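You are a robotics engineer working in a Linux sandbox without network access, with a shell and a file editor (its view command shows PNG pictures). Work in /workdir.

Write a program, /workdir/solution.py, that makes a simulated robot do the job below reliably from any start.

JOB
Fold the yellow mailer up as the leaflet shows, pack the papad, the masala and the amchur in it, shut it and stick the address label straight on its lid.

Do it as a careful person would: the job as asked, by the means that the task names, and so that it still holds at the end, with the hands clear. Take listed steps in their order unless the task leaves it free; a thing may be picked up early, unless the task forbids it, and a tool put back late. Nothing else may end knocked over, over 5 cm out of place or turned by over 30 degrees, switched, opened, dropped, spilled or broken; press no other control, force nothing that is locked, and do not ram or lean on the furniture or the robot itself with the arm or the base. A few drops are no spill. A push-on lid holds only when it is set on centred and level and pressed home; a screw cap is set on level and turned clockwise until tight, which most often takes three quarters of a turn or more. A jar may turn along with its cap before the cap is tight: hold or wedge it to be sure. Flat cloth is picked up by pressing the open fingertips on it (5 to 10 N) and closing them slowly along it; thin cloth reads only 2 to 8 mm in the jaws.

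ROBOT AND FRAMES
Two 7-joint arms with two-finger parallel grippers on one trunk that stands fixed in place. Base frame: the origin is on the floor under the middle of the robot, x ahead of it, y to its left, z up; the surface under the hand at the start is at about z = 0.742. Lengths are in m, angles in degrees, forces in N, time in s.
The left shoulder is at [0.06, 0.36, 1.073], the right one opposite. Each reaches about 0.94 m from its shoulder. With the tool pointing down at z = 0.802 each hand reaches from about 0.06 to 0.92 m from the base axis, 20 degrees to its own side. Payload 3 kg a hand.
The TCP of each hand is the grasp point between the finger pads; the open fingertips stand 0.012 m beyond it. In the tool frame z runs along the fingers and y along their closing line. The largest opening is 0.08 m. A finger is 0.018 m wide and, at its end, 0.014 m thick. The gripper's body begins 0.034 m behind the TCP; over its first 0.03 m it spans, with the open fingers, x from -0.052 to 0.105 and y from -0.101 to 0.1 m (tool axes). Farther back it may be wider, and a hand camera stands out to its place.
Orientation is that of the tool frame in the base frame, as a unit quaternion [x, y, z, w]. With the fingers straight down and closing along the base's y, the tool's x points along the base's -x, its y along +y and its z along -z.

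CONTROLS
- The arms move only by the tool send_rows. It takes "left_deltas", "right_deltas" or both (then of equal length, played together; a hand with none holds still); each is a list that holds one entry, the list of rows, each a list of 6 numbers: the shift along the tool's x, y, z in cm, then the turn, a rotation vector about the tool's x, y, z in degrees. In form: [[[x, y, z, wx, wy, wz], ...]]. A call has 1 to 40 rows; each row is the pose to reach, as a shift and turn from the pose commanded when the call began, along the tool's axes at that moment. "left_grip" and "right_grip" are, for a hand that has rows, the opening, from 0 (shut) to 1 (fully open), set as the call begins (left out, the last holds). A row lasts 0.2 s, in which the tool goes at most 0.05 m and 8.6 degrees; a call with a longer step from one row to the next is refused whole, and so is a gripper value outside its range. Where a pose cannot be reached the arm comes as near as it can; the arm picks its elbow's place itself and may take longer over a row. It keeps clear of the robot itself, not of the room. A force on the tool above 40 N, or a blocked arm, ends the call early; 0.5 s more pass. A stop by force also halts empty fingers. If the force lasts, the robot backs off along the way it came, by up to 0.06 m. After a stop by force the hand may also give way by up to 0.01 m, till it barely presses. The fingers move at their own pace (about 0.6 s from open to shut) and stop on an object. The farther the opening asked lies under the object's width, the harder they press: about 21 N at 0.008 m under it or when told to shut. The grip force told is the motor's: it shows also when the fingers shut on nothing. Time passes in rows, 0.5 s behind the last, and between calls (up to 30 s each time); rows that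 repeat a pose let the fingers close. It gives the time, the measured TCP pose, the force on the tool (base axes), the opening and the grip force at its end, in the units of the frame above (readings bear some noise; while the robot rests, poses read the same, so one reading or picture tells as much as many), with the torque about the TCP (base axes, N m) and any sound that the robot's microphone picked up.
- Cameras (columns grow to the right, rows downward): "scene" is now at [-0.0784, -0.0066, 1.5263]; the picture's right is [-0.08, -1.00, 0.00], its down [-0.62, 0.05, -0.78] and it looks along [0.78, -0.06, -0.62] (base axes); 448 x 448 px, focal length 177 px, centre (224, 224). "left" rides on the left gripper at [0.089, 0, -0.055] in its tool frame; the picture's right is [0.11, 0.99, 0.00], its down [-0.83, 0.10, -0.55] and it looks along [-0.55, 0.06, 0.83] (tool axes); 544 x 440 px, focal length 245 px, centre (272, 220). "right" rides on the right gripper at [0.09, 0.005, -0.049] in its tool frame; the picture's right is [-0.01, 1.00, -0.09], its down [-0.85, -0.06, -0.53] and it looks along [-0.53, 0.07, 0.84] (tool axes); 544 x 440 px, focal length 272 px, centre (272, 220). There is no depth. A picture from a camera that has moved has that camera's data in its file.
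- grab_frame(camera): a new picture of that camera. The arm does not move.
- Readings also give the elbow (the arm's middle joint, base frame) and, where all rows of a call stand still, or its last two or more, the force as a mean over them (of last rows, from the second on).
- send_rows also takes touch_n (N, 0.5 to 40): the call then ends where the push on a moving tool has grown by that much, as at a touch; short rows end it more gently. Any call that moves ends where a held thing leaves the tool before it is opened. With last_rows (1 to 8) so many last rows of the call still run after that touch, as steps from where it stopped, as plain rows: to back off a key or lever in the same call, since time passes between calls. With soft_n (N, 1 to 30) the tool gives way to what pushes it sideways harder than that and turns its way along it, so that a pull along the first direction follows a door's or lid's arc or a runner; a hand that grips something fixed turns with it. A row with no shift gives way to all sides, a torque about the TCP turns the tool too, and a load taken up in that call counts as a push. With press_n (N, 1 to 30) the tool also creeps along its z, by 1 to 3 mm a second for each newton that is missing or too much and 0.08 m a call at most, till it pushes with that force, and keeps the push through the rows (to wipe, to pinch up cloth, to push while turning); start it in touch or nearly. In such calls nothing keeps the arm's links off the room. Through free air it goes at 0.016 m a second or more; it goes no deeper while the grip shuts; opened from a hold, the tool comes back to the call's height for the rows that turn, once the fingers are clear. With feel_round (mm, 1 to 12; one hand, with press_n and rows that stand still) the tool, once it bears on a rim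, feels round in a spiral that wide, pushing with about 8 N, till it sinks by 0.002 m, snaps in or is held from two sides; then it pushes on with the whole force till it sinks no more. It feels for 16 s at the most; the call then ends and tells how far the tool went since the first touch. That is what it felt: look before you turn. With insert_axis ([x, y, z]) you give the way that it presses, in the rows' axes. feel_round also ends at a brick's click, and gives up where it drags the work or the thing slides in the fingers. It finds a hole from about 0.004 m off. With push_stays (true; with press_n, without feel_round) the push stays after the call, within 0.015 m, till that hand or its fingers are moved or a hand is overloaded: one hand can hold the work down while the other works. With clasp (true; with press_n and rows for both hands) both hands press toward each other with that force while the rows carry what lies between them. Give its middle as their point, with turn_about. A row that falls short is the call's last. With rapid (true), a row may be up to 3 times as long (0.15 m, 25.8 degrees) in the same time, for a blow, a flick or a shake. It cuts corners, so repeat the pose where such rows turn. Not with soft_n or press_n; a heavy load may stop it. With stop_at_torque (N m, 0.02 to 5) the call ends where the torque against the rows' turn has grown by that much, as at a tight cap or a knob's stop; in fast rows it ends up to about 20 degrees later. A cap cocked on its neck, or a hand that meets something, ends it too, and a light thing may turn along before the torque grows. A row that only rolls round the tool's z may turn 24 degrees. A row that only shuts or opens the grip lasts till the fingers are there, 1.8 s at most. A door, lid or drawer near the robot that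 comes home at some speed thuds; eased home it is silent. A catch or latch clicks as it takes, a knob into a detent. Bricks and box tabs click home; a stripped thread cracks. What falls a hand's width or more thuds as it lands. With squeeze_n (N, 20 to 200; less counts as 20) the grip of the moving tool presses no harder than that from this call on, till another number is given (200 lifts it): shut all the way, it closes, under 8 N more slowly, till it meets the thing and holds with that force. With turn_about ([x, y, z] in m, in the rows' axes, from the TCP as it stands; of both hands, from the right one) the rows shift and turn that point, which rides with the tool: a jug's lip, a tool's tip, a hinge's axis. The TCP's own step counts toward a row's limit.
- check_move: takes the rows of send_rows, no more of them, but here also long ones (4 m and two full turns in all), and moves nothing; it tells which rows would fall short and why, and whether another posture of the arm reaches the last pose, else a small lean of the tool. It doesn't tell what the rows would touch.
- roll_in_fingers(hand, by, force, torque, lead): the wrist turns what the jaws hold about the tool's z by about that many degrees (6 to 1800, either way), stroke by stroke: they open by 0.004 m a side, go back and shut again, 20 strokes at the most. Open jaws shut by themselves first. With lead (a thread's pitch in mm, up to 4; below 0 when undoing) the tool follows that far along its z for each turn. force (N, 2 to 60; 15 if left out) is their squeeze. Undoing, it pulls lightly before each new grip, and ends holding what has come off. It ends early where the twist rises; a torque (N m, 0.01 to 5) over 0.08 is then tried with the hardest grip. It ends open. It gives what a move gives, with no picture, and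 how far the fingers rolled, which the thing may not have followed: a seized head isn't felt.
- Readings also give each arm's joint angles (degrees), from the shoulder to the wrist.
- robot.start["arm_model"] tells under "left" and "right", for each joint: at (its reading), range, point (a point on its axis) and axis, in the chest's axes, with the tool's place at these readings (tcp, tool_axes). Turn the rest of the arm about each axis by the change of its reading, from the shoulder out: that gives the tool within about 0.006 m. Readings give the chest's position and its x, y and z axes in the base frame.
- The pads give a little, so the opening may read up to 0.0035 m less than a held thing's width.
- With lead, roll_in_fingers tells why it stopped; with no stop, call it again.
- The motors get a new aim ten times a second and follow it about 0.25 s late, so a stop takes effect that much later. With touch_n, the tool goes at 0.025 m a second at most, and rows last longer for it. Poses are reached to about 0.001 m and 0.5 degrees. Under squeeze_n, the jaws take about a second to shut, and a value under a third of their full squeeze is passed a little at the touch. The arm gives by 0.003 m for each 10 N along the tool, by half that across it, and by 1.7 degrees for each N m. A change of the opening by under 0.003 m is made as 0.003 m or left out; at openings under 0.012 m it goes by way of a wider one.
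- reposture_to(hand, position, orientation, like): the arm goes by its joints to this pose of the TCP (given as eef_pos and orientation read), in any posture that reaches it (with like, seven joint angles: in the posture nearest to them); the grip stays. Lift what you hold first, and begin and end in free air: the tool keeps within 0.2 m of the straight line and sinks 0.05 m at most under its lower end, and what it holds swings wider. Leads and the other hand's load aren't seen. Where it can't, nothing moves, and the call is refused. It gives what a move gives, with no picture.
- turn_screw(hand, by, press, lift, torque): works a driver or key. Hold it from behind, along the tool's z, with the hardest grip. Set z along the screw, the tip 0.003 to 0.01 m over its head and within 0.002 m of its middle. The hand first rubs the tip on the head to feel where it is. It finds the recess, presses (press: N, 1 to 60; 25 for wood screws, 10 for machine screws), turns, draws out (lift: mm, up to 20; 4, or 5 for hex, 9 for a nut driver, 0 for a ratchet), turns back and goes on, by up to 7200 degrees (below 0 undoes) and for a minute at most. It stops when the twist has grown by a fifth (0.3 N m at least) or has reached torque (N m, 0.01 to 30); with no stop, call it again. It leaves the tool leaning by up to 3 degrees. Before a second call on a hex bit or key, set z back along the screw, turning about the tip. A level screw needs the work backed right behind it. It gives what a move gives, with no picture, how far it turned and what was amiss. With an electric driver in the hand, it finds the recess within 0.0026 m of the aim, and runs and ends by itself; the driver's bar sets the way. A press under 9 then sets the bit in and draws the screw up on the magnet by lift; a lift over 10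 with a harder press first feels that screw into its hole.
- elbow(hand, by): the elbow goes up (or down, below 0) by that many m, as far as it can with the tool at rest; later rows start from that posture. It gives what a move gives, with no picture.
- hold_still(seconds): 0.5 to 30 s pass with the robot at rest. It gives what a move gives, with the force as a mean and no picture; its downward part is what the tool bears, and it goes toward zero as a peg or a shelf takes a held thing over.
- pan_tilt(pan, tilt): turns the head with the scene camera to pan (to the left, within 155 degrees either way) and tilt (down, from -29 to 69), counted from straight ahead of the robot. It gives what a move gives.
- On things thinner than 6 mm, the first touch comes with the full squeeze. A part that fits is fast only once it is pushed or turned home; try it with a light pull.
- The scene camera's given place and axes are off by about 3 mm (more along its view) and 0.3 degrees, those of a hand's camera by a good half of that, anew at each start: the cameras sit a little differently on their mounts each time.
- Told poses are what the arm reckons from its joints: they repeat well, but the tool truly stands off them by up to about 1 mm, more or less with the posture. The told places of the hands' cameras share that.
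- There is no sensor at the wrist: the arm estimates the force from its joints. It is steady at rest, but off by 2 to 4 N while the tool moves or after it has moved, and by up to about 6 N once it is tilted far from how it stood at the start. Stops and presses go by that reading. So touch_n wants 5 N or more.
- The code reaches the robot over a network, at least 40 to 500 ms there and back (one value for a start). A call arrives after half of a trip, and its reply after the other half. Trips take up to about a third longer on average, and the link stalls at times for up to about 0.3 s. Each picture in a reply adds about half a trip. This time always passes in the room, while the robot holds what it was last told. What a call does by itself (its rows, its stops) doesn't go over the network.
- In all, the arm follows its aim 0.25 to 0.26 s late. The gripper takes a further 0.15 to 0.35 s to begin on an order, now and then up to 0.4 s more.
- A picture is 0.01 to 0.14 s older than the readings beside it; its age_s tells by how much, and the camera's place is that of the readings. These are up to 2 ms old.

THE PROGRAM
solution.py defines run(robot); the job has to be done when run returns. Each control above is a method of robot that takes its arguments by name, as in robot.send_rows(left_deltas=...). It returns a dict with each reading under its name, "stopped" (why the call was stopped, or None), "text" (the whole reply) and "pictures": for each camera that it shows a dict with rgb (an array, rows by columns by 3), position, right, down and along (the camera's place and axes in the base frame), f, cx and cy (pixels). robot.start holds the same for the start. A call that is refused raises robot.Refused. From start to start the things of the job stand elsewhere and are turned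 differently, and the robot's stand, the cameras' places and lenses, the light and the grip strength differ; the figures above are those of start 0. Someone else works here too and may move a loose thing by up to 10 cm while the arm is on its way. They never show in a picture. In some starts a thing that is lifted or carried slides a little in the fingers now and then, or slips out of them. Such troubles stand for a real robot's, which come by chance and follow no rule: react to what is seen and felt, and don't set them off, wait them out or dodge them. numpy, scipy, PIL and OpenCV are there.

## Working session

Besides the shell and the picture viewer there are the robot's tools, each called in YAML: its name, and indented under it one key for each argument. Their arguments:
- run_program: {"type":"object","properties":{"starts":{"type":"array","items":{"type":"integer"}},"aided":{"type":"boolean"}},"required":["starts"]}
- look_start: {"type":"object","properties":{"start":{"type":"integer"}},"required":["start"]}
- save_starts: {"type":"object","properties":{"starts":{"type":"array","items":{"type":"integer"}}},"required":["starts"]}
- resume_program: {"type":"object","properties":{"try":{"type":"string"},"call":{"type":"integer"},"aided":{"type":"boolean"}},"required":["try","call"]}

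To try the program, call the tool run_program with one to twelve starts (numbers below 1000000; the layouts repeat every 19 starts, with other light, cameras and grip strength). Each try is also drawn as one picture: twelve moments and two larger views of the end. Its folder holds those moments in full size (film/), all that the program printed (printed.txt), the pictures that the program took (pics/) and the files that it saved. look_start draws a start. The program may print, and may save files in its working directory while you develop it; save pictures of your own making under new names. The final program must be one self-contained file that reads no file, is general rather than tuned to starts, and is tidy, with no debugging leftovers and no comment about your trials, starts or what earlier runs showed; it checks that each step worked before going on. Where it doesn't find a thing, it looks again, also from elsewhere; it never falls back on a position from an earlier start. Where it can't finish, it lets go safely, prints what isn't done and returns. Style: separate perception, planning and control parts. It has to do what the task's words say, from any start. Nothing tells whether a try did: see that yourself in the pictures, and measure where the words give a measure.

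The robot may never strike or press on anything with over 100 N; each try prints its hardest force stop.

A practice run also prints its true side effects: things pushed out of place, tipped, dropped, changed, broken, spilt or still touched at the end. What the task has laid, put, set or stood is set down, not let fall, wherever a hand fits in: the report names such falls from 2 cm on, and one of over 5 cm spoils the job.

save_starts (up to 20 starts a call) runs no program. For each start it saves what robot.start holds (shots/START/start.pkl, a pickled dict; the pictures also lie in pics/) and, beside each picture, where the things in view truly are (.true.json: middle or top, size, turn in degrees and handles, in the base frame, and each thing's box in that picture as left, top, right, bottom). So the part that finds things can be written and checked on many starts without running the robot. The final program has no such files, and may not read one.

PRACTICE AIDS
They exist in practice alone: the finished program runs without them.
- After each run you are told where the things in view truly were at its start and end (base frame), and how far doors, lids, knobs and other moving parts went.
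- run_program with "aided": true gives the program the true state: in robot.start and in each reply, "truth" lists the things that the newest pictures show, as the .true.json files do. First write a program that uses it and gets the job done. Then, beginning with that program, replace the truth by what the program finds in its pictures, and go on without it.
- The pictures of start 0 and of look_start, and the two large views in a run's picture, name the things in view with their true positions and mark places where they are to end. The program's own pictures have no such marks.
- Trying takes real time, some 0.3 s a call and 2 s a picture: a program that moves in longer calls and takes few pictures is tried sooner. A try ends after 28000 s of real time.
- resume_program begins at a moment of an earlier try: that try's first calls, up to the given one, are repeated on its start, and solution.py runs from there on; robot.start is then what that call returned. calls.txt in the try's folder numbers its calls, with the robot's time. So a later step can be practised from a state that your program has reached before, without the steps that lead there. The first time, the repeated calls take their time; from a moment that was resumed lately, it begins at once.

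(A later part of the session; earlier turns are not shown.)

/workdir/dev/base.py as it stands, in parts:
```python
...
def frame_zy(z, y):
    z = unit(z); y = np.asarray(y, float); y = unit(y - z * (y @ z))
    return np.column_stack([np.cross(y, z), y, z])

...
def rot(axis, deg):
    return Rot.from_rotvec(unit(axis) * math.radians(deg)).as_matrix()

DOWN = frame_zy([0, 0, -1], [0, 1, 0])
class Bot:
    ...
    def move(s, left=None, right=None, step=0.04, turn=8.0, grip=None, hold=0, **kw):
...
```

```bash
cd /workdir && ls -R runs/003_start0 | head -120; cat runs/003_start0/calls.txt | cut -c1-200; cut -c1-600 runs/003_start0/printed.txt
```

```text
runs/003_start0:
calls.txt
film
film.png
pics
printed.txt
solution.py

runs/003_start0/film:
00_0s.png
01_6s.png
02_6s.png
03_12s.png
04_17s.png
05_17s.png
06_22s.png
07_22s.png
08_28s.png
09_30s.png
10_30s.png
11_31s.png

runs/003_start0/pics:
000_left.json
000_left.png
000_right.json
000_right.png
000_scene.json
000_scene.png
020_scene.json
020_scene.png
1 2.9 s send_rows
2 4.3 s send_rows
3 6.3 s send_rows
4 8.0 s send_rows
5 9.2 s send_rows
6 10.6 s send_rows
7 11.8 s send_rows
8 14.3 s send_rows
9 17.0 s send_rows
10 19.8 s send_rows
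11 22.4 s send_rows
12 25.2 s send_rows
13 27.9 s send_rows
14 29.5 s send_rows
15 29.6 s grab_frame
16 30.7 s hold_still
17 30.8 s check_move
['Refused', 'start']
time: 2.9
left_eef_pos: [0.5008, 0.3499, 1.0]
left_orientation: [0.001, 1.0, 0.0, 0.0]
left_force: [0.2, -1.1, -0.7]
left_ft_torque: [0.11, -0.04, -0.02]
left_gripper_width: 0.0799
left_finger_force: 0.0
left_joint angles: [5.1, -12.8, -3.8, 144.3, -1.1, 48.5, 2.1]
left_elbow: [0.0709, 0.3651, 1.3989]
right_eef_pos: [0.7582, -0.3185, 1.047]
right_orientation: [0.092, 0.969, -0.066, 0.221]
right_force: [0.0, -0.8, 0.2]
right_ft_torque: [0.03, 0.0, -0.03]
right_gripper_width: 0.0799
right_finger_force: 0.1
right_joint angles: [4.3, 17.5, 0.3, 106.5, -21.6, 33.7, 31.2]
right_elbow: [0.2327, -0.346, 1.3499]
left joints allow a turn about the tool's z of: [220.0, -120.0]
right joints allow a turn about the tool's z of: [90.0, -250.0]
chest position: [-0.0001, 0.0002, 1.0731]
chest axes: [[1.0, 0.0, 0.0001], [0.0, 1.0, -0.0001], [-0.0001, 0.0001, 1.0]]
head pan, tilt: [-4.5, 38.7]
dict_keys(['stopped', 'text', 'time', 'left_eef_pos', 'left_orientation', 'left_force', 'left_ft_torque', 'left_gripper_width', 'left_finger_force', 'left_joint angles', 'left_elbow', 'right_eef_pos', 'right_orientation', 'right_force', 'right_ft_torque', 'right_gripper_width', 'right_finger_force', 'right_joint angles', 'right_elbow', "left joints allow a turn about the tool's z of", "right joints allow a turn about the tool's z of", 'chest position', 'chest axes', 'head pan, tilt', 'truth', 'pictures']) dict_keys([]) 1.5222852230072021
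dict_keys([]) 2.2741281986236572
dict_keys([]) 3.2517659664154053
dict_keys([]) 4.295443058013916
dict_keys([]) 4.965397357940674
dict_keys([]) 5.752236366271973
dict_keys([]) 6.426668405532837
time: 14.3
left_eef_pos: [0.5012, 0.3498, 0.9997]
left_orientation: [0.001, 1.0, 0.0, 0.001]
left_force: [-0.8, -1.6, 0.2]
left_ft_torque: [0.21, -0.05, 0.01]
left_gripper_width: 0.0799
left_finger_force: 0.0
left_joint angles: [5.1, -12.8, -3.8, 144.3, -1.1, 48.4, 2.1]
left_elbow: [0.0711, 0.3641, 1.3992]
right_eef_pos: [0.6121, -0.2788, 1.0128]
right_orientation: [-0.018, 0.962, -0.04, -0.271]
right_force: [1.5, 1.4, -0.9]
right_ft_torque: [0.14, 0.14, 0.03]
right_gripper_width: 0.0799
right_finger_force: 0.0
right_joint angles: [-4.0, 26.0, 15.3, 89.8, -5.6, 97.0, 10.5]
right_elbow: [0.2709, -0.353, 1.3219]
right joints allow a turn about the tool's z of: [110.0, -250.0]
chest position: [0.0001, 0.0001, 1.0731]
chest axes: [[1.0, 0.0001, -0.0001], [-0.0001, 1.0, 0.0], [0.0001, 0.0, 1.0]]
head pan, tilt: [-4.5, 38.7]
[{'name': 'yellow mailer', 'centre': [0.52, -0.26, 0.744], 'size': [0.189, 0.105, 0.003], 'yaw': -100.0, 'tilt': 0, 'foot_top_z': [0.742, 0.745]}, {'name': 'papad', 'centre': [0.598, 0.066, 0.751], 'size': [0.084, 0.04, 0.018], 'yaw': 90.0, 'tilt': 0, 'foot_top_z': [0.742, 0.76]}, {'name': 'yellow mailer inside', 'top': [0.524, -0.261, 0.745], 'size': [0.144, 0.078], 'yaw': -100.0}, {'name': 'masala', 'centre': [0.574, 0.168, 0.752], 'size': [0.07, 0.037, 0.02], 'yaw': -62.0, 'tilt': 0, 'foot_top_z': [0.742, 0.762]}, {'name': 'amchur', 'centre': [0.802, -0.16, 0.753], 'size': [0.057, 0.038, 0.
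dict_keys(['stopped', 'text', 'taken', 'truth', 'pictures']) taken 16.981769800186157
dict_keys(['stopped', 'text', 'time', 'left_eef_pos', 'left_orientation', 'left_force', 'left_mean force', 'left_ft_torque', 'left_gripper_width', 'left_finger_force', 'left_joint angles', 'left_elbow', 'right_eef_pos', 'right_orientation', 'right_force', 'right_mean force', 'right_ft_torque', 'right_gripper_width', 'right_finger_force', 'right_joint angles', 'right_elbow', 'chest position', 'chest axes', 'head pan, tilt', 'truth', 'pictures']) time: 30.7
left_eef_pos: [0.501, 0.3496, 0.9998]
left_orientation: [0.001, 1.0, 0.0, 0.001]
left_force: [-0.7, -0.8, 0.3]
left_mean force: [-0.69, -0.72, 0.26]
left_ft_torque: [0.08, -0.14, -0.06]
left_gripper_width: 0.0799
left_finger_force: 0.1
left_joint angles: [5.1, -12.8, -3.7, 144.3, -1.1, 48.4, 2.1]
left_elbow: [0.0711, 0.3641, 1.3992]
right_eef_pos: [0.6616, -0.5757, 0.8877]
right_orientation: [-0.06, 0.98, -0.035, 0.186]
right_force: [-0.2, 0.8, 0.2]
right_mean force: [-0.34, 0.8, 0.2]
right_ft_torque: [0.03, -0.06, -0.17]
right_gripper_width: 0.0799
right_finger_force: 0.0
right_joint angles: [-35.5, 25.2, 15.1, 122.9, -2.9, 11.6, -27.4]
right_elbow: [0.241, -0.462, 1.3251]
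chest position: [-0.0, 0.0001, 1.0731]
chest axes: [[1.0, 0.0, 0.0], [0.0, 1.0, 0.0], [0.0, 0.0, 1.0]]
head pan, tilt: [-4.5, 38.7] 17.55797553062439
{'stopped': None, 'text': 'right hand would fall short: row 2 (row 2: the arm is stretched; short by 0.519 m and 0.0 degrees; no clear posture reaches the last pose from here)', 'right hand would fall short': 'row 2 (row 2: the arm is stretched; short by 0.519 m and 0.0 degrees; no clear posture reaches the last pose from here)', 'truth': [{'name': 'yellow mailer', 'centre': [0.52, -0.26, 0.744], 'size': [0.189, 0.105, 0.003], 'yaw': -100.0, 'tilt': 0, 'foot_top_z': [0.742, 0.745]}, {'name': 'papad', 'centre': [0.598, 0.066, 0.751], 'size': [0.084, 0.04, 0.018], 'yaw': 90.0, 'tilt': 0, 'foot_t
```

View /workdir/runs/003_start0/film.png

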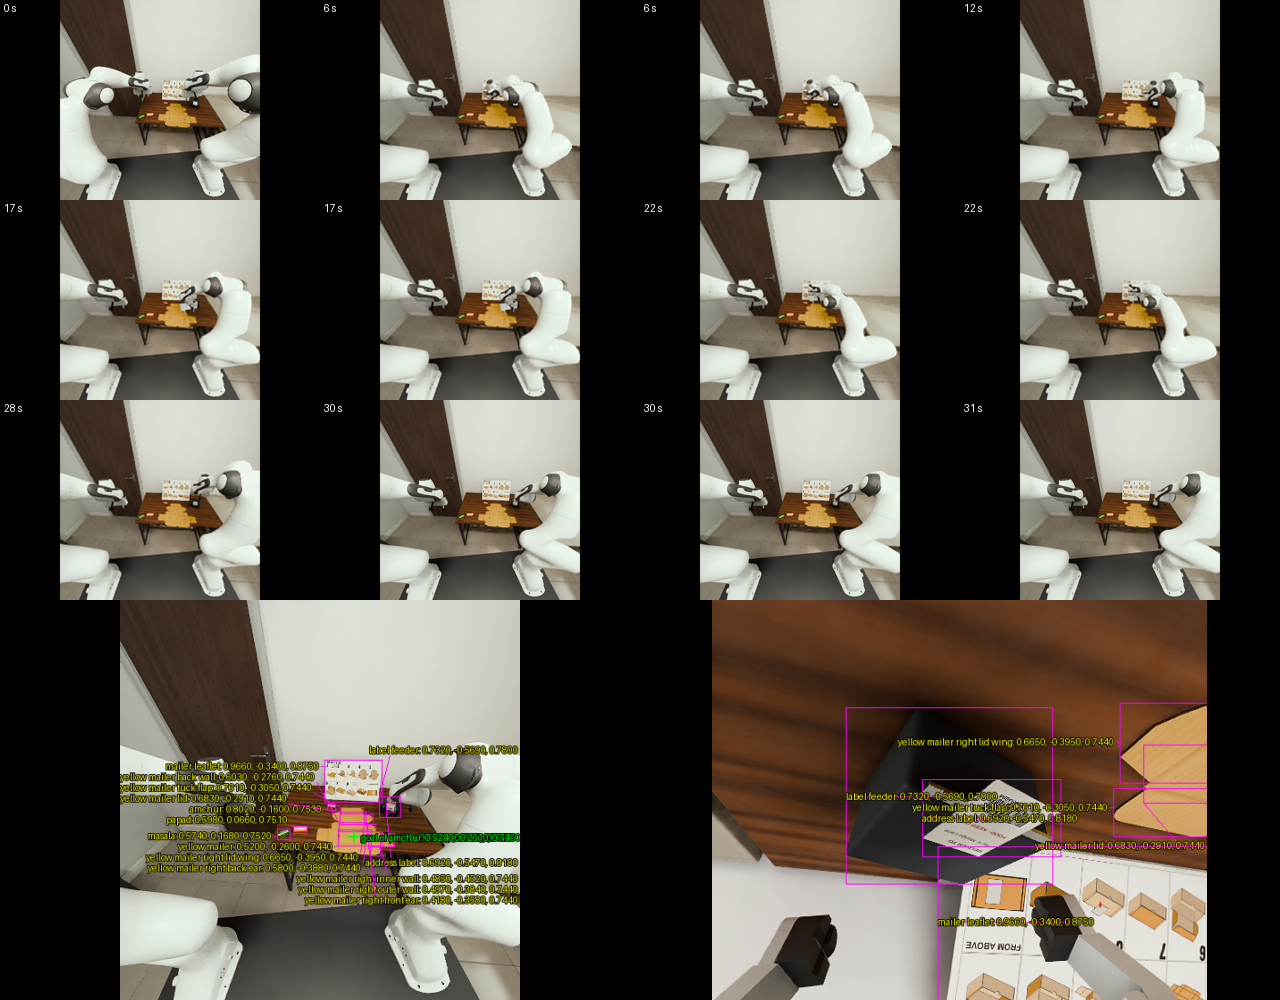

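```bash
cd /workdir && cat > dev/e1.py <<'EOF'
import pickle
def cam_pose(b, h, start, pos, along, up):
    pic = start['pictures'][h]
    p = np.array(start[h+'_eef_pos']); R = Rot.from_quat(start[h+'_orientation']).as_matrix()
    C = np.column_stack([pic['right'], pic['down'], pic['along']])
    Ct = R.T @ C; ct = R.T @ (pic['position'] - p)
    Cw = frame_zy(along, -np.asarray(up, float))
    Rw = Rot.from_matrix(Cw @ Ct.T).as_matrix()
    return np.asarray(pos) - Rw @ ct, Rw

def run(robot):
    b = Bot(robot); st = robot.start
    TR=[]
    def g(c='right'):
        r=robot.grab_frame(camera=c); TR.append(r['truth'])
    r = b.move(right=cam_pose(b,'right',st,[0.66,-0.29,1.05],[0.8,-0.15,-0.3],[0,0,-1]), left=(np.array([0.5,0.35,1.0]),DOWN)); g()
    for y in (-0.2,-0.32,-0.44):
        for z in (1.02, 0.9):
            r = b.move(right=cam_pose(b,'right',st,[0.77+0.18*(y+0.3)+(z-0.9)*0.3,y,z],[0.8,-0.15,-0.3],[0,0,-1])); g()
    r = b.move(right=cam_pose(b,'right',st,[0.6,-0.27,1.05],[0.01,0,-1],[-1,0,0])); g()
    for x,y in ((0.52,-0.4),(0.57,-0.13),(0.72,-0.3),(0.46,-0.25)):
        r = b.move(right=cam_pose(b,'right',st,[x,y,0.89],[0.01,0,-1],[-1,0,0])); g()
    r = b.move(right=cam_pose(b,'right',st,[0.69,-0.55,0.97],[0.1,-0.05,-0.6],[-0.87,0.48,0])); g()
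    r = b.move(right=cam_pose(b,'right',st,[0.55,-0.47,0.9],[0.5,-0.25,-0.2],[0,0,-1])); g()
    # hands look at each other
    r = b.move(right=(np.array([0.55,-0.1,0.95]),DOWN), left=cam_pose(b,'left',st,[0.55,0.16,0.96],[0,-1,0.0],[0,0,-1]), grip={'right':0}); g('left')
    r = b.move(right=(np.array([0.55,-0.02,0.95]),rot([0,0,1],90)@DOWN)); g('left')
    r = b.move(right=(np.array([0.55,-0.02,0.95]),rot([0,0,1],90)@DOWN), grip={'right':1}); g('left')
    r = b.move(right=(np.array([0.55,-0.22,0.90]),rot([0,0,1],90)@DOWN), grip={'right':1}); g('left')
    r = b.move(right=(np.array([0.55,-0.22,0.90]),DOWN), grip={'right':1}); g('left')
    json.dump(TR,open('truth.json','w'))
EOF
cat dev/base.py dev/e1.py > solution.py
```

```text
(no output)
```

run_program:
  starts: [0]
  aided: true

```text
start 0: the program ran to its end; ended at 49 s after 38 calls; force stops 0; side effects: none; picture: runs/004_start0/film.png
truly, at the start (base frame, m): yellow mailer middle [0.52, -0.26, 0.744], turned -100.0 degrees; papad middle [0.598, 0.066, 0.751], turned 90.0 degrees; yellow mailer inside top [0.524, -0.261, 0.745], turned -100.0 degrees; masala middle [0.574, 0.168, 0.752], turned -62.0 degrees; amchur middle [0.802, -0.16, 0.753], turned -111.0 degrees; address label middle [0.692, -0.547, 0.818], turned -119.0 degrees; yellow mailer right back ear middle [0.58, -0.388, 0.744], turned to 0.0 degrees (shut 90.0, open 0.0); yellow mailer right outer wall middle [0.497, -0.384, 0.744], turned to -0.0 degrees (shut 90.0, open 0.0); yellow mailer right wall top middle [0.491, -0.419, 0.744], turned to -0.0 degrees (shut 90.0, open 0.0); yellow mailer right inner wall middle [0.485, -0.452, 0.744], turned to -0.0 degrees (shut 90.0, open 0.0); yellow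 mailer back wall middle [0.603, -0.276, 0.744], turned to -0.0 degrees (shut 90.0, open 0.0); yellow mailer right lid wing middle [0.665, -0.395, 0.744], turned to 0.0 degrees (shut 90.0, open 0.0); yellow mailer right front ear middle [0.418, -0.358, 0.744], turned to -0.0 degrees (shut 90.0, open 0.0); yellow mailer lid middle [0.683, -0.291, 0.744], turned to -0.0 degrees (shut 90.0, open 0.0); yellow mailer front wall middle [0.438, -0.245, 0.744], turned to -0.0 degrees (shut 90.0, open 0.0); yellow mailer left inner wall middle [0.555, -0.069, 0.744], turned to -0.0 degrees (shut 90.0, open 0.0)
truly, at the end (base frame, m): yellow mailer middle [0.52, -0.26, 0.744], turned -100.0 degrees; papad middle [0.598, 0.066, 0.751], turned 90.0 degrees; yellow mailer inside top [0.524, -0.261, 0.745], turned -100.0 degrees; masala middle [0.574, 0.168, 0.752], turned -62.0 degrees; amchur middle [0.802, -0.16, 0.753], turned -111.0 degrees; address label middle [0.692, -0.547, 0.818], turned -119.0 degrees; yellow mailer left outer wall middle [0.543, -0.136, 0.744], turned to -0.0 degrees (shut 90.0, open 0.0); yellow mailer left front ear middle [0.46, -0.133, 0.744], turned to -0.0 degrees (shut 90.0, open 0.0); yellow mailer left wall top middle [0.549, -0.102, 0.744], turned to -0.0 degrees (shut 90.0, open 0.0); yellow mailer front wall middle [0.438, -0.245, 0.744], turned to -0.0 degrees (shut 90.0, open 0.0); yellow mailer left back ear middle [0.622, -0.163, 0.744], turned to 0.0 degrees (shut 90.0, open 0.0); yellow mailer left inner wall middle [0.555, -0.069, 0.744], turned to -0.0 degrees (shut 90.0, open 0.0); yellow mailer back wall middle [0.603, -0.276, 0.744], turned to -0.0 degrees (shut 90.0, open 0.0); yellow mailer left lid wing middle [0.703,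 -0.186, 0.744], turned to 0.0 degrees (shut 90.0, open 0.0); yellow mailer lid middle [0.683, -0.291, 0.744], turned to -0.0 degrees (shut 90.0, open 0.0); yellow mailer right front ear middle [0.418, -0.358, 0.744], turned to -0.0 degrees (shut 90.0, open 0.0)
truly, parts that move: yellow mailer right back ear turns from 90 (shut) to 0 (open) degrees: 0 at the start, 0 to 0 on the way, 0 at the end; yellow mailer right outer wall turns from 90 (shut) to 0 (open) degrees: -0 at the start, -0 to -0 on the way, -0 at the end; yellow mailer right wall top turns from 90 (shut) to 0 (open) degrees: -0 at the start, -0 to -0 on the way, -0 at the end; yellow mailer right inner wall turns from 90 (shut) to 0 (open) degrees: -0 at the start, -0 to -0 on the way, -0 at the end; yellow mailer back wall turns from 90 (shut) to 0 (open) degrees: -0 at the start, -0 to -0 on the way, -0 at the end; yellow mailer right lid wing turns from 90 (shut) to 0 (open) degrees: 0 at the start, 0 to 0 on the way, 0 at the end; yellow mailer right front ear turns from 90 (shut) to 0 (open) degrees: -0 at the start, -0 to -0 on the way, -0 at the end; yellow mailer lid turns from 90 (shut) to 0 (open) degrees: -0 at the start, -0 to -0 on the way, -0 at the end
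ght 0.0536 time: 33.2
left_eef_pos: [0.5, 0.3495, 1.0006]
left_orientation: [0.001, 1.0, 0.0, 0.001]
left_force: [-0.5, -1.5, 0.5]
left_ft_torque: [0.23, -0.1, -0.17]
left_gripper_width: 0.0799
left_finger_force: 0.1
left_joint angles: [5.1, -13.1, -3.7, 144.4, -1.1, 48.6, 2.2]
left_elbow: [0.0689, 0.3651, 1.3989]
right_eef_pos: [0.5999, -0.4825, 0.918]
right_orientation: [0.225, 0.918, -0.116, 0.306]
right_
off right 0.0526 time: 37.5
left_eef_pos: [0.5407, 0.0657, 1.0039]
left_orientation: [0.655, 0.588, -0.313, 0.356]
left_force: [1.3, -1.9, 1.1]
left_ft_torque: [0.11, 0.02, -0.03]
left_gripper_width: 0.0799
left_finger_force: 0.1
left_joint angles: [36.9, 5.2, -17.0, 131.1, 78.8, 54.3, -132.7]
left_elbow: [0.1601, 0.3152, 1.3812]
right_eef_pos: [0.5145, -0.0612, 0.9499]
right_orientation: [-0.003, 1.0, -0.002, 0.0
off right 0.051 time: 40.6
left_eef_pos: [0.54, 0.0663, 1.0032]
left_orientation: [0.656, 0.588, -0.314, 0.354]
left_force: [-2.9, -0.3, 0.2]
left_ft_torque: [0.1, 0.03, -0.05]
left_gripper_width: 0.0799
left_finger_force: 0.0
left_joint angles: [36.9, 5.2, -17.0, 131.2, 78.6, 54.4, -132.8]
left_elbow: [0.1601, 0.3152, 1.3812]
right_eef_pos: [0.516, 0.018, 0.9501]
right_orientation: [-0.707, 0.708, 0.001, -0.002]
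off right 0.0506 time: 43.1
left_eef_pos: [0.5411, 0.0658, 1.0038]
left_orientation: [0.656, 0.588, -0.314, 0.355]
left_force: [0.2, -2.8, 0.1]
left_mean force: [-0.08, -2.63, -0.05]
left_ft_torque: [0.05, 0.0, 0.07]
left_gripper_width: 0.0799
left_finger_force: 0.0
left_joint angles: [36.9, 5.2, -17.0, 131.1, 78.7, 54.3, -132.7]
left_elbow: [0.1599, 0.3149, 1.38]
right_eef_pos: [0.5164, 0.0179, 0.95]
right_orient
off right 0.0527 time: 45.8
left_eef_pos: [0.5412, 0.0659, 1.0038]
left_orientation: [0.656, 0.588, -0.313, 0.355]
left_force: [1.1, -2.5, -0.1]
left_ft_torque: [0.14, -0.17, 0.16]
left_gripper_width: 0.0799
left_finger_force: 0.0
left_joint angles: [36.8, 5.2, -17.0, 131.1, 78.7, 54.3, -132.7]
left_elbow: [0.1599, 0.3149, 1.38]
right_eef_pos: [0.5147, -0.1809, 0.9006]
right_orientation: [-0.707, 0.708, 0.001, 0.0
off right 0.053 time: 48.9
left_eef_pos: [0.5412, 0.0659, 1.0038]
left_orientation: [0.656, 0.588, -0.313, 0.355]
left_force: [1.0, -2.6, -0.1]
left_ft_torque: [0.14, -0.18, 0.16]
left_gripper_width: 0.0799
left_finger_force: 0.1
left_joint angles: [36.8, 5.2, -17.0, 131.1, 78.7, 54.3, -132.7]
left_elbow: [0.1599, 0.3149, 1.38]
right_eef_pos: [0.5151, -0.1801, 0.9001]
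right_orientation: [0.003, 1.0, 0.0, -0.001]
```

```bash
cd /workdir && ls runs/004_start0/pics/*.png; cat > dev/mont.py <<'EOF'
import sys, cv2, numpy as np, glob, os
# usage: mont.py out cols scale rot files...
out, cols, scale, rot = sys.argv[1], int(sys.argv[2]), float(sys.argv[3]), int(sys.argv[4])
ims=[]
for f in sys.argv[5:]:
    im=cv2.imread(f)
    if rot and 'scene' not in f and 'film' not in f: im=cv2.rotate(im,cv2.ROTATE_180)
    im=cv2.resize(im,None,fx=scale,fy=scale,interpolation=cv2.INTER_CUBIC if scale>1 else cv2.INTER_AREA)
    cv2.putText(im,os.path.basename(f)[:-4],(3,14),0,0.5,(0,255,0),1)
    ims.append(im)
H=max(i.shape[0] for i in ims);W=max(i.shape[1] for i in ims)
rows=(len(ims)+cols-1)//cols
M=np.zeros((rows*H,cols*W,3),np.uint8)
for k,i in enumerate(ims): M[k//cols*H:k//cols*H+i.shape[0],k%cols*W:k%cols*W+i.shape[1]]=i
cv2.imwrite(out,M)
EOF
F=($(ls runs/004_start0/pics/*.png | grep -v 000_)); python3 dev/mont.py tmp/a.png 3 1.2 1 ${F[1]} ${F[3]} ${F[5]} ${F[2]} ${F[4]} ${F[6]}; python3 dev/mont.py tmp/b.png 1 2 1 ${F[0]}; head -c 1500 runs/004_start0/printed.txt
```

```text
runs/004_start0/pics/000_left.png
runs/004_start0/pics/000_right.png
runs/004_start0/pics/000_scene.png
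runs/004_start0/pics/002_right.png
runs/004_start0/pics/005_right.png
runs/004_start0/pics/007_right.png
runs/004_start0/pics/009_right.png
runs/004_start0/pics/012_right.png
runs/004_start0/pics/014_right.png
runs/004_start0/pics/016_right.png
runs/004_start0/pics/019_right.png
runs/004_start0/pics/021_right.png
runs/004_start0/pics/024_right.png
runs/004_start0/pics/026_right.png
runs/004_start0/pics/029_right.png
runs/004_start0/pics/031_right.png
runs/004_start0/pics/034_right.png
runs/004_start0/pics/036_left.png
runs/004_start0/pics/039_left.png
runs/004_start0/pics/041_left.png
runs/004_start0/pics/044_left.png
runs/004_start0/pics/046_left.png
off right 0.0527 time: 24.9
left_eef_pos: [0.5, 0.3492, 1.0008]
left_orientation: [0.001, 1.0, 0.0, 0.001]
left_force: [-0.6, -0.9, 0.1]
left_ft_torque: [0.06, -0.05, -0.02]
left_gripper_width: 0.0799
left_finger_force: 0.2
left_joint angles: [5.1, -13.1, -3.7, 144.4, -1.1, 48.6, 2.2]
left_elbow: [0.0689, 0.3651, 1.3989]
right_eef_pos: [0.7366, -0.2691, 0.8023]
right_orientation: [-0.019, 0.961, -0.042, -0.273]
ri
off right 0.053 time: 27.7
left_eef_pos: [0.5001, 0.3494, 1.0007]
left_orientation: [0.001, 1.0, 0.0, 0.0]
left_force: [-0.5, -1.5, 0.4]
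left_ft_torque: [0.15, -0.08, -0.04]
left_gripper_width: 0.0799
left_finger_force: 0.1
left_joint angles: [5.1, -13.0, -3.7, 144.4, -1.1, 48.6, 2.1]
left_elbow: [0.0689, 0.3651, 1.3989]
right_eef_pos: [0.4761, -0.2192, 0.8024]
right_orientation: [-0.019, 0.961, -0.042, -0.271]
r
off right 0.0526 time: 30.6
left_eef_pos: [0.5001, 0.3496, 1.0006]
left_orientation: [0.001, 1.0, 0.0, 0.001]
left_force: [0.0, -1.0, 0.1]
left_ft_torque: [0.12, -0.17, -0.01]
left_gripper_width: 0.0799
left_finger_force: 0.0
left_joint angles: [5.1, -13.1, -3.7, 144.4, -1.1, 48.5, 2.2]
left_elbow: [0.0689, 0.3651, 1.3989]
right_eef_pos: [0.7085, -0.5499, 0.8923]
right_orientation: [0.23, 0.954, 0.013, -0.191]
rig
off right 0.0536 time: 33.2
left_eef_pos: [0.5, 0.3495, 1.0006]
left_orientation: [0.001, 1.0, 0.0, 0.001]
left_force: [-0.5, -1.5, 0.5]
left_ft_torque: [0.23, -0.1, -0.17]
left_gripper_width: 0.0799
left_finger_force: 0.1
left_joint angles: [5.1,
```

View /workdir/tmp/a.png

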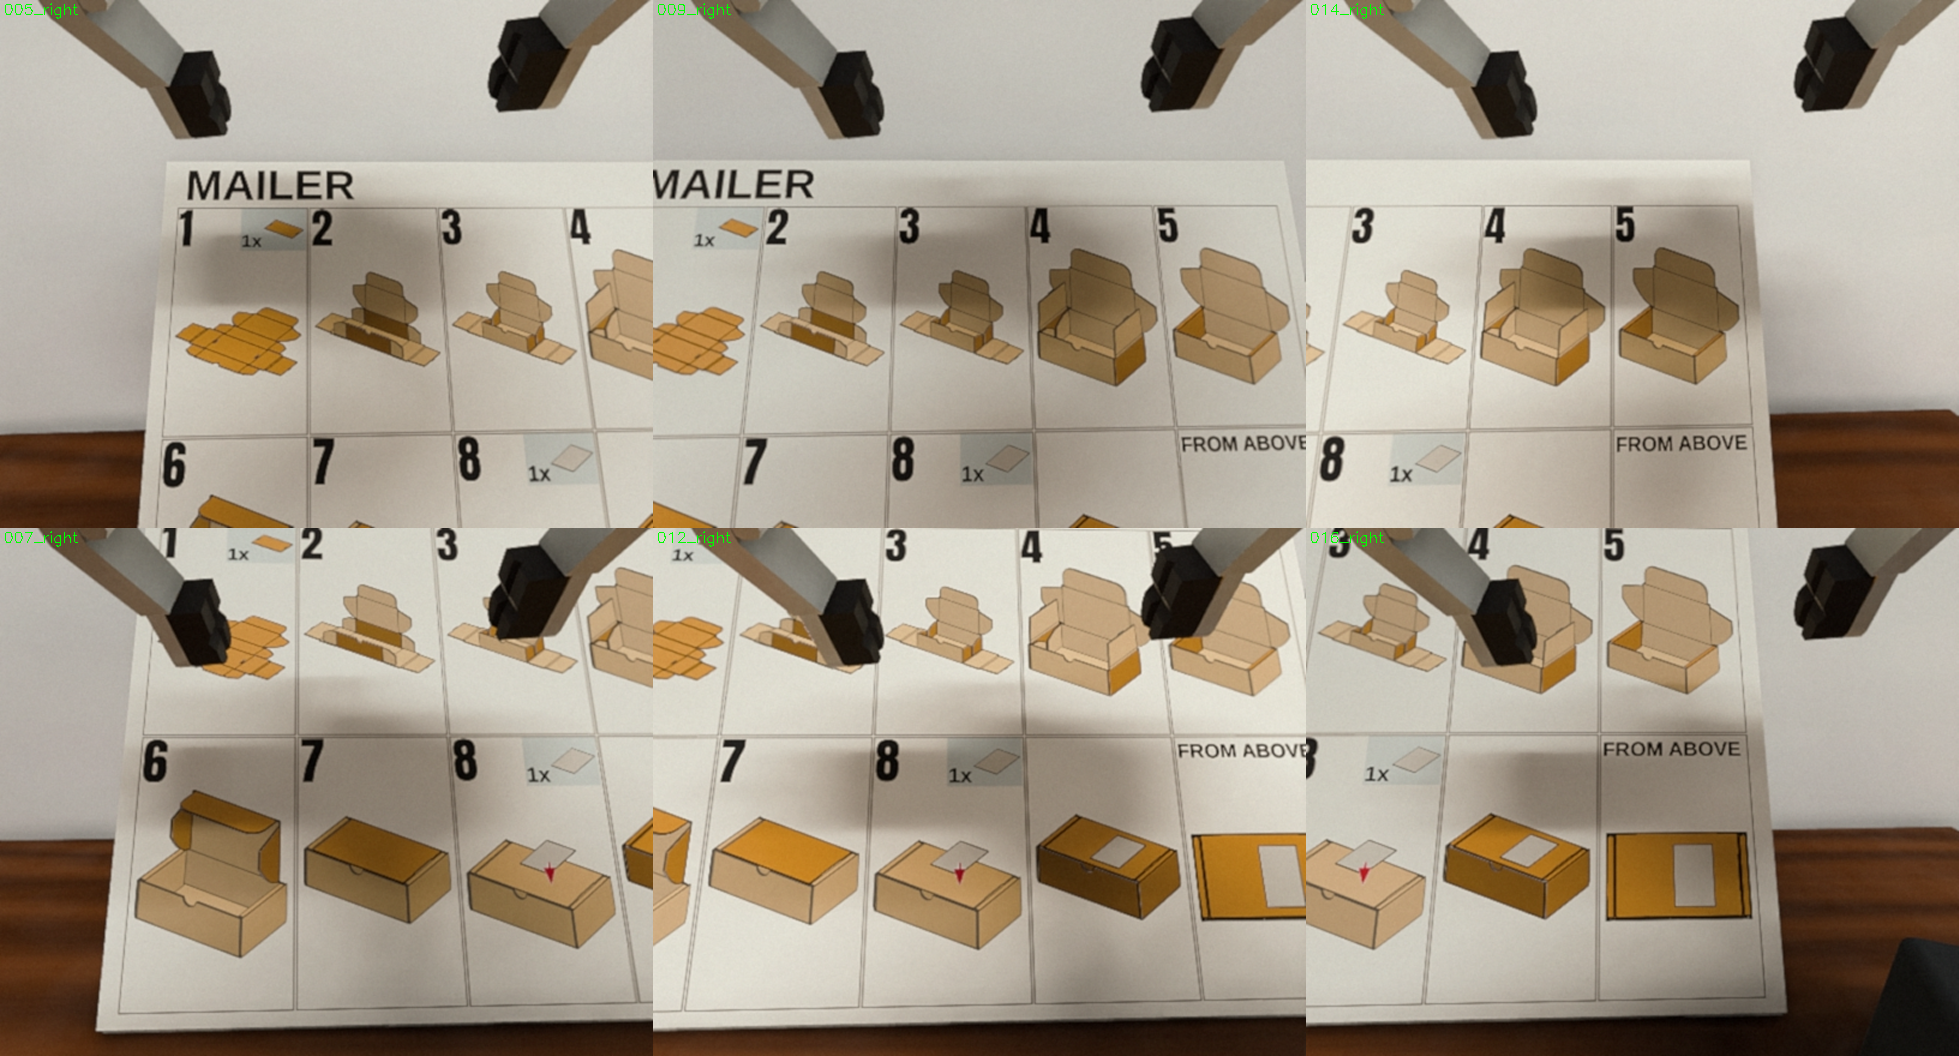

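```bash
cd /workdir && P=runs/004_start0/pics; python3 dev/mont.py tmp/a.png 3 1.2 1 $P/019_right.png $P/021_right.png $P/024_right.png $P/026_right.png $P/029_right.png $P/031_right.png; python3 dev/mont.py tmp/b.png 3 1.2 1 $P/034_right.png $P/036_left.png $P/039_left.png $P/041_left.png $P/044_left.png $P/046_left.png; python3 -c "
import json
T={}
for tr in json.load(open('runs/004_start0/truth.json')):
    for t in tr: T[t['name']]=t
for n,t in sorted(T.items()): print(t)
"
```

```text
{'name': 'address label', 'centre': [0.692, -0.547, 0.818], 'size': [0.05, 0.075, 0.0], 'yaw': -119.0, 'tilt': 0, 'foot_top_z': [0.817, 0.818]}
{'name': 'amchur', 'centre': [0.802, -0.16, 0.753], 'size': [0.057, 0.038, 0.021], 'yaw': -111.0, 'tilt': 0, 'foot_top_z': [0.742, 0.763]}
{'name': 'label feeder', 'centre': [0.732, -0.569, 0.78], 'size': [0.12, 0.118, 0.075], 'yaw': -119.0, 'tilt': 0, 'foot_top_z': [0.742, 0.817]}
{'name': 'mailer leaflet', 'centre': [0.966, -0.34, 0.875], 'size': [0.42, 0.193, 0.265], 'yaw': -99.0, 'tilt': 0, 'foot_top_z': [0.742, 1.008]}
{'name': 'masala', 'centre': [0.574, 0.168, 0.752], 'size': [0.07, 0.037, 0.02], 'yaw': -62.0, 'tilt': 0, 'foot_top_z': [0.742, 0.762]}
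{'name': 'papad', 'centre': [0.598, 0.066, 0.751], 'size': [0.084, 0.04, 0.018], 'yaw': 90.0, 'tilt': 0, 'foot_top_z': [0.742, 0.76]}
{'name': 'yellow mailer', 'centre': [0.52, -0.26, 0.744], 'size': [0.189, 0.105, 0.003], 'yaw': -100.0, 'tilt': 0, 'foot_top_z': [0.742, 0.745]}
{'name': 'yellow mailer back wall', 'centre': [0.603, -0.276, 0.744], 'moves': 'turns', 'axis': [-0.18, -0.98, 0.0], 'pivot': [0.572, -0.27, 0.744], 'now': -0.0, 'shut_open': [90.0, 0.0]}
{'name': 'yellow mailer front wall', 'centre': [0.438, -0.245, 0.744], 'moves': 'turns', 'axis': [0.18, 0.98, 0.0], 'pivot': [0.468, -0.251, 0.744], 'now': -0.0, 'shut_open': [90.0, 0.0]}
{'name': 'yellow mailer inside', 'top': [0.524, -0.261, 0.745], 'size': [0.144, 0.078], 'yaw': -100.0}
{'name': 'yellow mailer left back ear', 'centre': [0.622, -0.163, 0.744], 'handles': [[0.62, -0.145, 0.744]], 'moves': 'turns', 'axis': [0.98, -0.18, 0.0], 'pivot': [0.62, -0.186, 0.744], 'now': 0.0, 'shut_open': [90.0, 0.0]}
{'name': 'yellow mailer left front ear', 'centre': [0.46, -0.133, 0.744], 'handles': [[0.467, -0.117, 0.744]], 'moves': 'turns', 'axis': [0.98, -0.18, 0.0], 'pivot': [0.453, -0.155, 0.744], 'now': -0.0, 'shut_open': [90.0, 0.0]}
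{'name': 'yellow mailer left inner wall', 'centre': [0.555, -0.069, 0.744], 'handles': [[0.559, -0.046, 0.744]], 'moves': 'turns', 'axis': [0.98, -0.18, 0.0], 'pivot': [0.55, -0.099, 0.744], 'now': -0.0, 'shut_open': [90.0, 0.0]}
{'name': 'yellow mailer left lid wing', 'centre': [0.703, -0.186, 0.744], 'handles': [[0.717, -0.166, 0.744]], 'moves': 'turns', 'axis': [0.98, -0.18, 0.0], 'pivot': [0.697, -0.208, 0.744], 'now': 0.0, 'shut_open': [90.0, 0.0]}
{'name': 'yellow mailer left outer wall', 'centre': [0.543, -0.136, 0.744], 'moves': 'turns', 'axis': [0.98, -0.18, 0.0], 'pivot': [0.537, -0.168, 0.744], 'now': -0.0, 'shut_open': [90.0, 0.0]}
{'name': 'yellow mailer left wall top', 'centre': [0.549, -0.102, 0.744], 'moves': 'turns', 'axis': [0.98, -0.18, 0.0], 'pivot': [0.548, -0.106, 0.744], 'now': -0.0, 'shut_open': [90.0, 0.0]}
{'name': 'yellow mailer lid', 'centre': [0.683, -0.291, 0.744], 'moves': 'turns', 'axis': [-0.18, -0.98, 0.0], 'pivot': [0.633, -0.281, 0.744], 'now': -0.0, 'shut_open': [90.0, 0.0]}
{'name': 'yellow mailer right back ear', 'centre': [0.58, -0.388, 0.744], 'handles': [[0.573, -0.404, 0.744]], 'moves': 'turns', 'axis': [-0.98, 0.18, 0.0], 'pivot': [0.587, -0.365, 0.744], 'now': 0.0, 'shut_open': [90.0, 0.0]}
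{'name': 'yellow mailer right front ear', 'centre': [0.418, -0.358, 0.744], 'handles': [[0.419, -0.375, 0.744]], 'moves': 'turns', 'axis': [-0.98, 0.18, 0.0], 'pivot': [0.42, -0.335, 0.744], 'now': -0.0, 'shut_open': [90.0, 0.0]}
{'name': 'yellow mailer right inner wall', 'centre': [0.485, -0.452, 0.744], 'handles': [[0.48, -0.475, 0.744]], 'moves': 'turns', 'axis': [-0.98, 0.18, 0.0], 'pivot': [0.49, -0.422, 0.744], 'now': -0.0, 'shut_open': [90.0, 0.0]}
{'name': 'yellow mailer right lid wing', 'centre': [0.665, -0.395, 0.744], 'handles': [[0.671, -0.419, 0.744]], 'moves': 'turns', 'axis': [-0.98, 0.18, 0.0], 'pivot': [0.667, -0.372, 0.744], 'now': 0.0, 'shut_open': [90.0, 0.0]}
{'name': 'yellow mailer right outer wall', 'centre': [0.497, -0.384, 0.744], 'moves': 'turns', 'axis': [-0.98, 0.18, 0.0], 'pivot': [0.503, -0.353, 0.744], 'now': -0.0, 'shut_open': [90.0, 0.0]}
{'name': 'yellow mailer right wall top', 'centre': [0.491, -0.419, 0.744], 'moves': 'turns', 'axis': [-0.98, 0.18, 0.0], 'pivot': [0.491, -0.415, 0.744], 'now': -0.0, 'shut_open': [90.0, 0.0]}
{'name': 'yellow mailer tuck flap', 'centre': [0.761, -0.305, 0.744], 'handles': [[0.78, -0.308, 0.744]], 'moves': 'turns', 'axis': [-0.18, -0.98, 0.0], 'pivot': [0.733, -0.3, 0.744], 'now': -0.0, 'shut_open': [90.0, 0.0]}
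```

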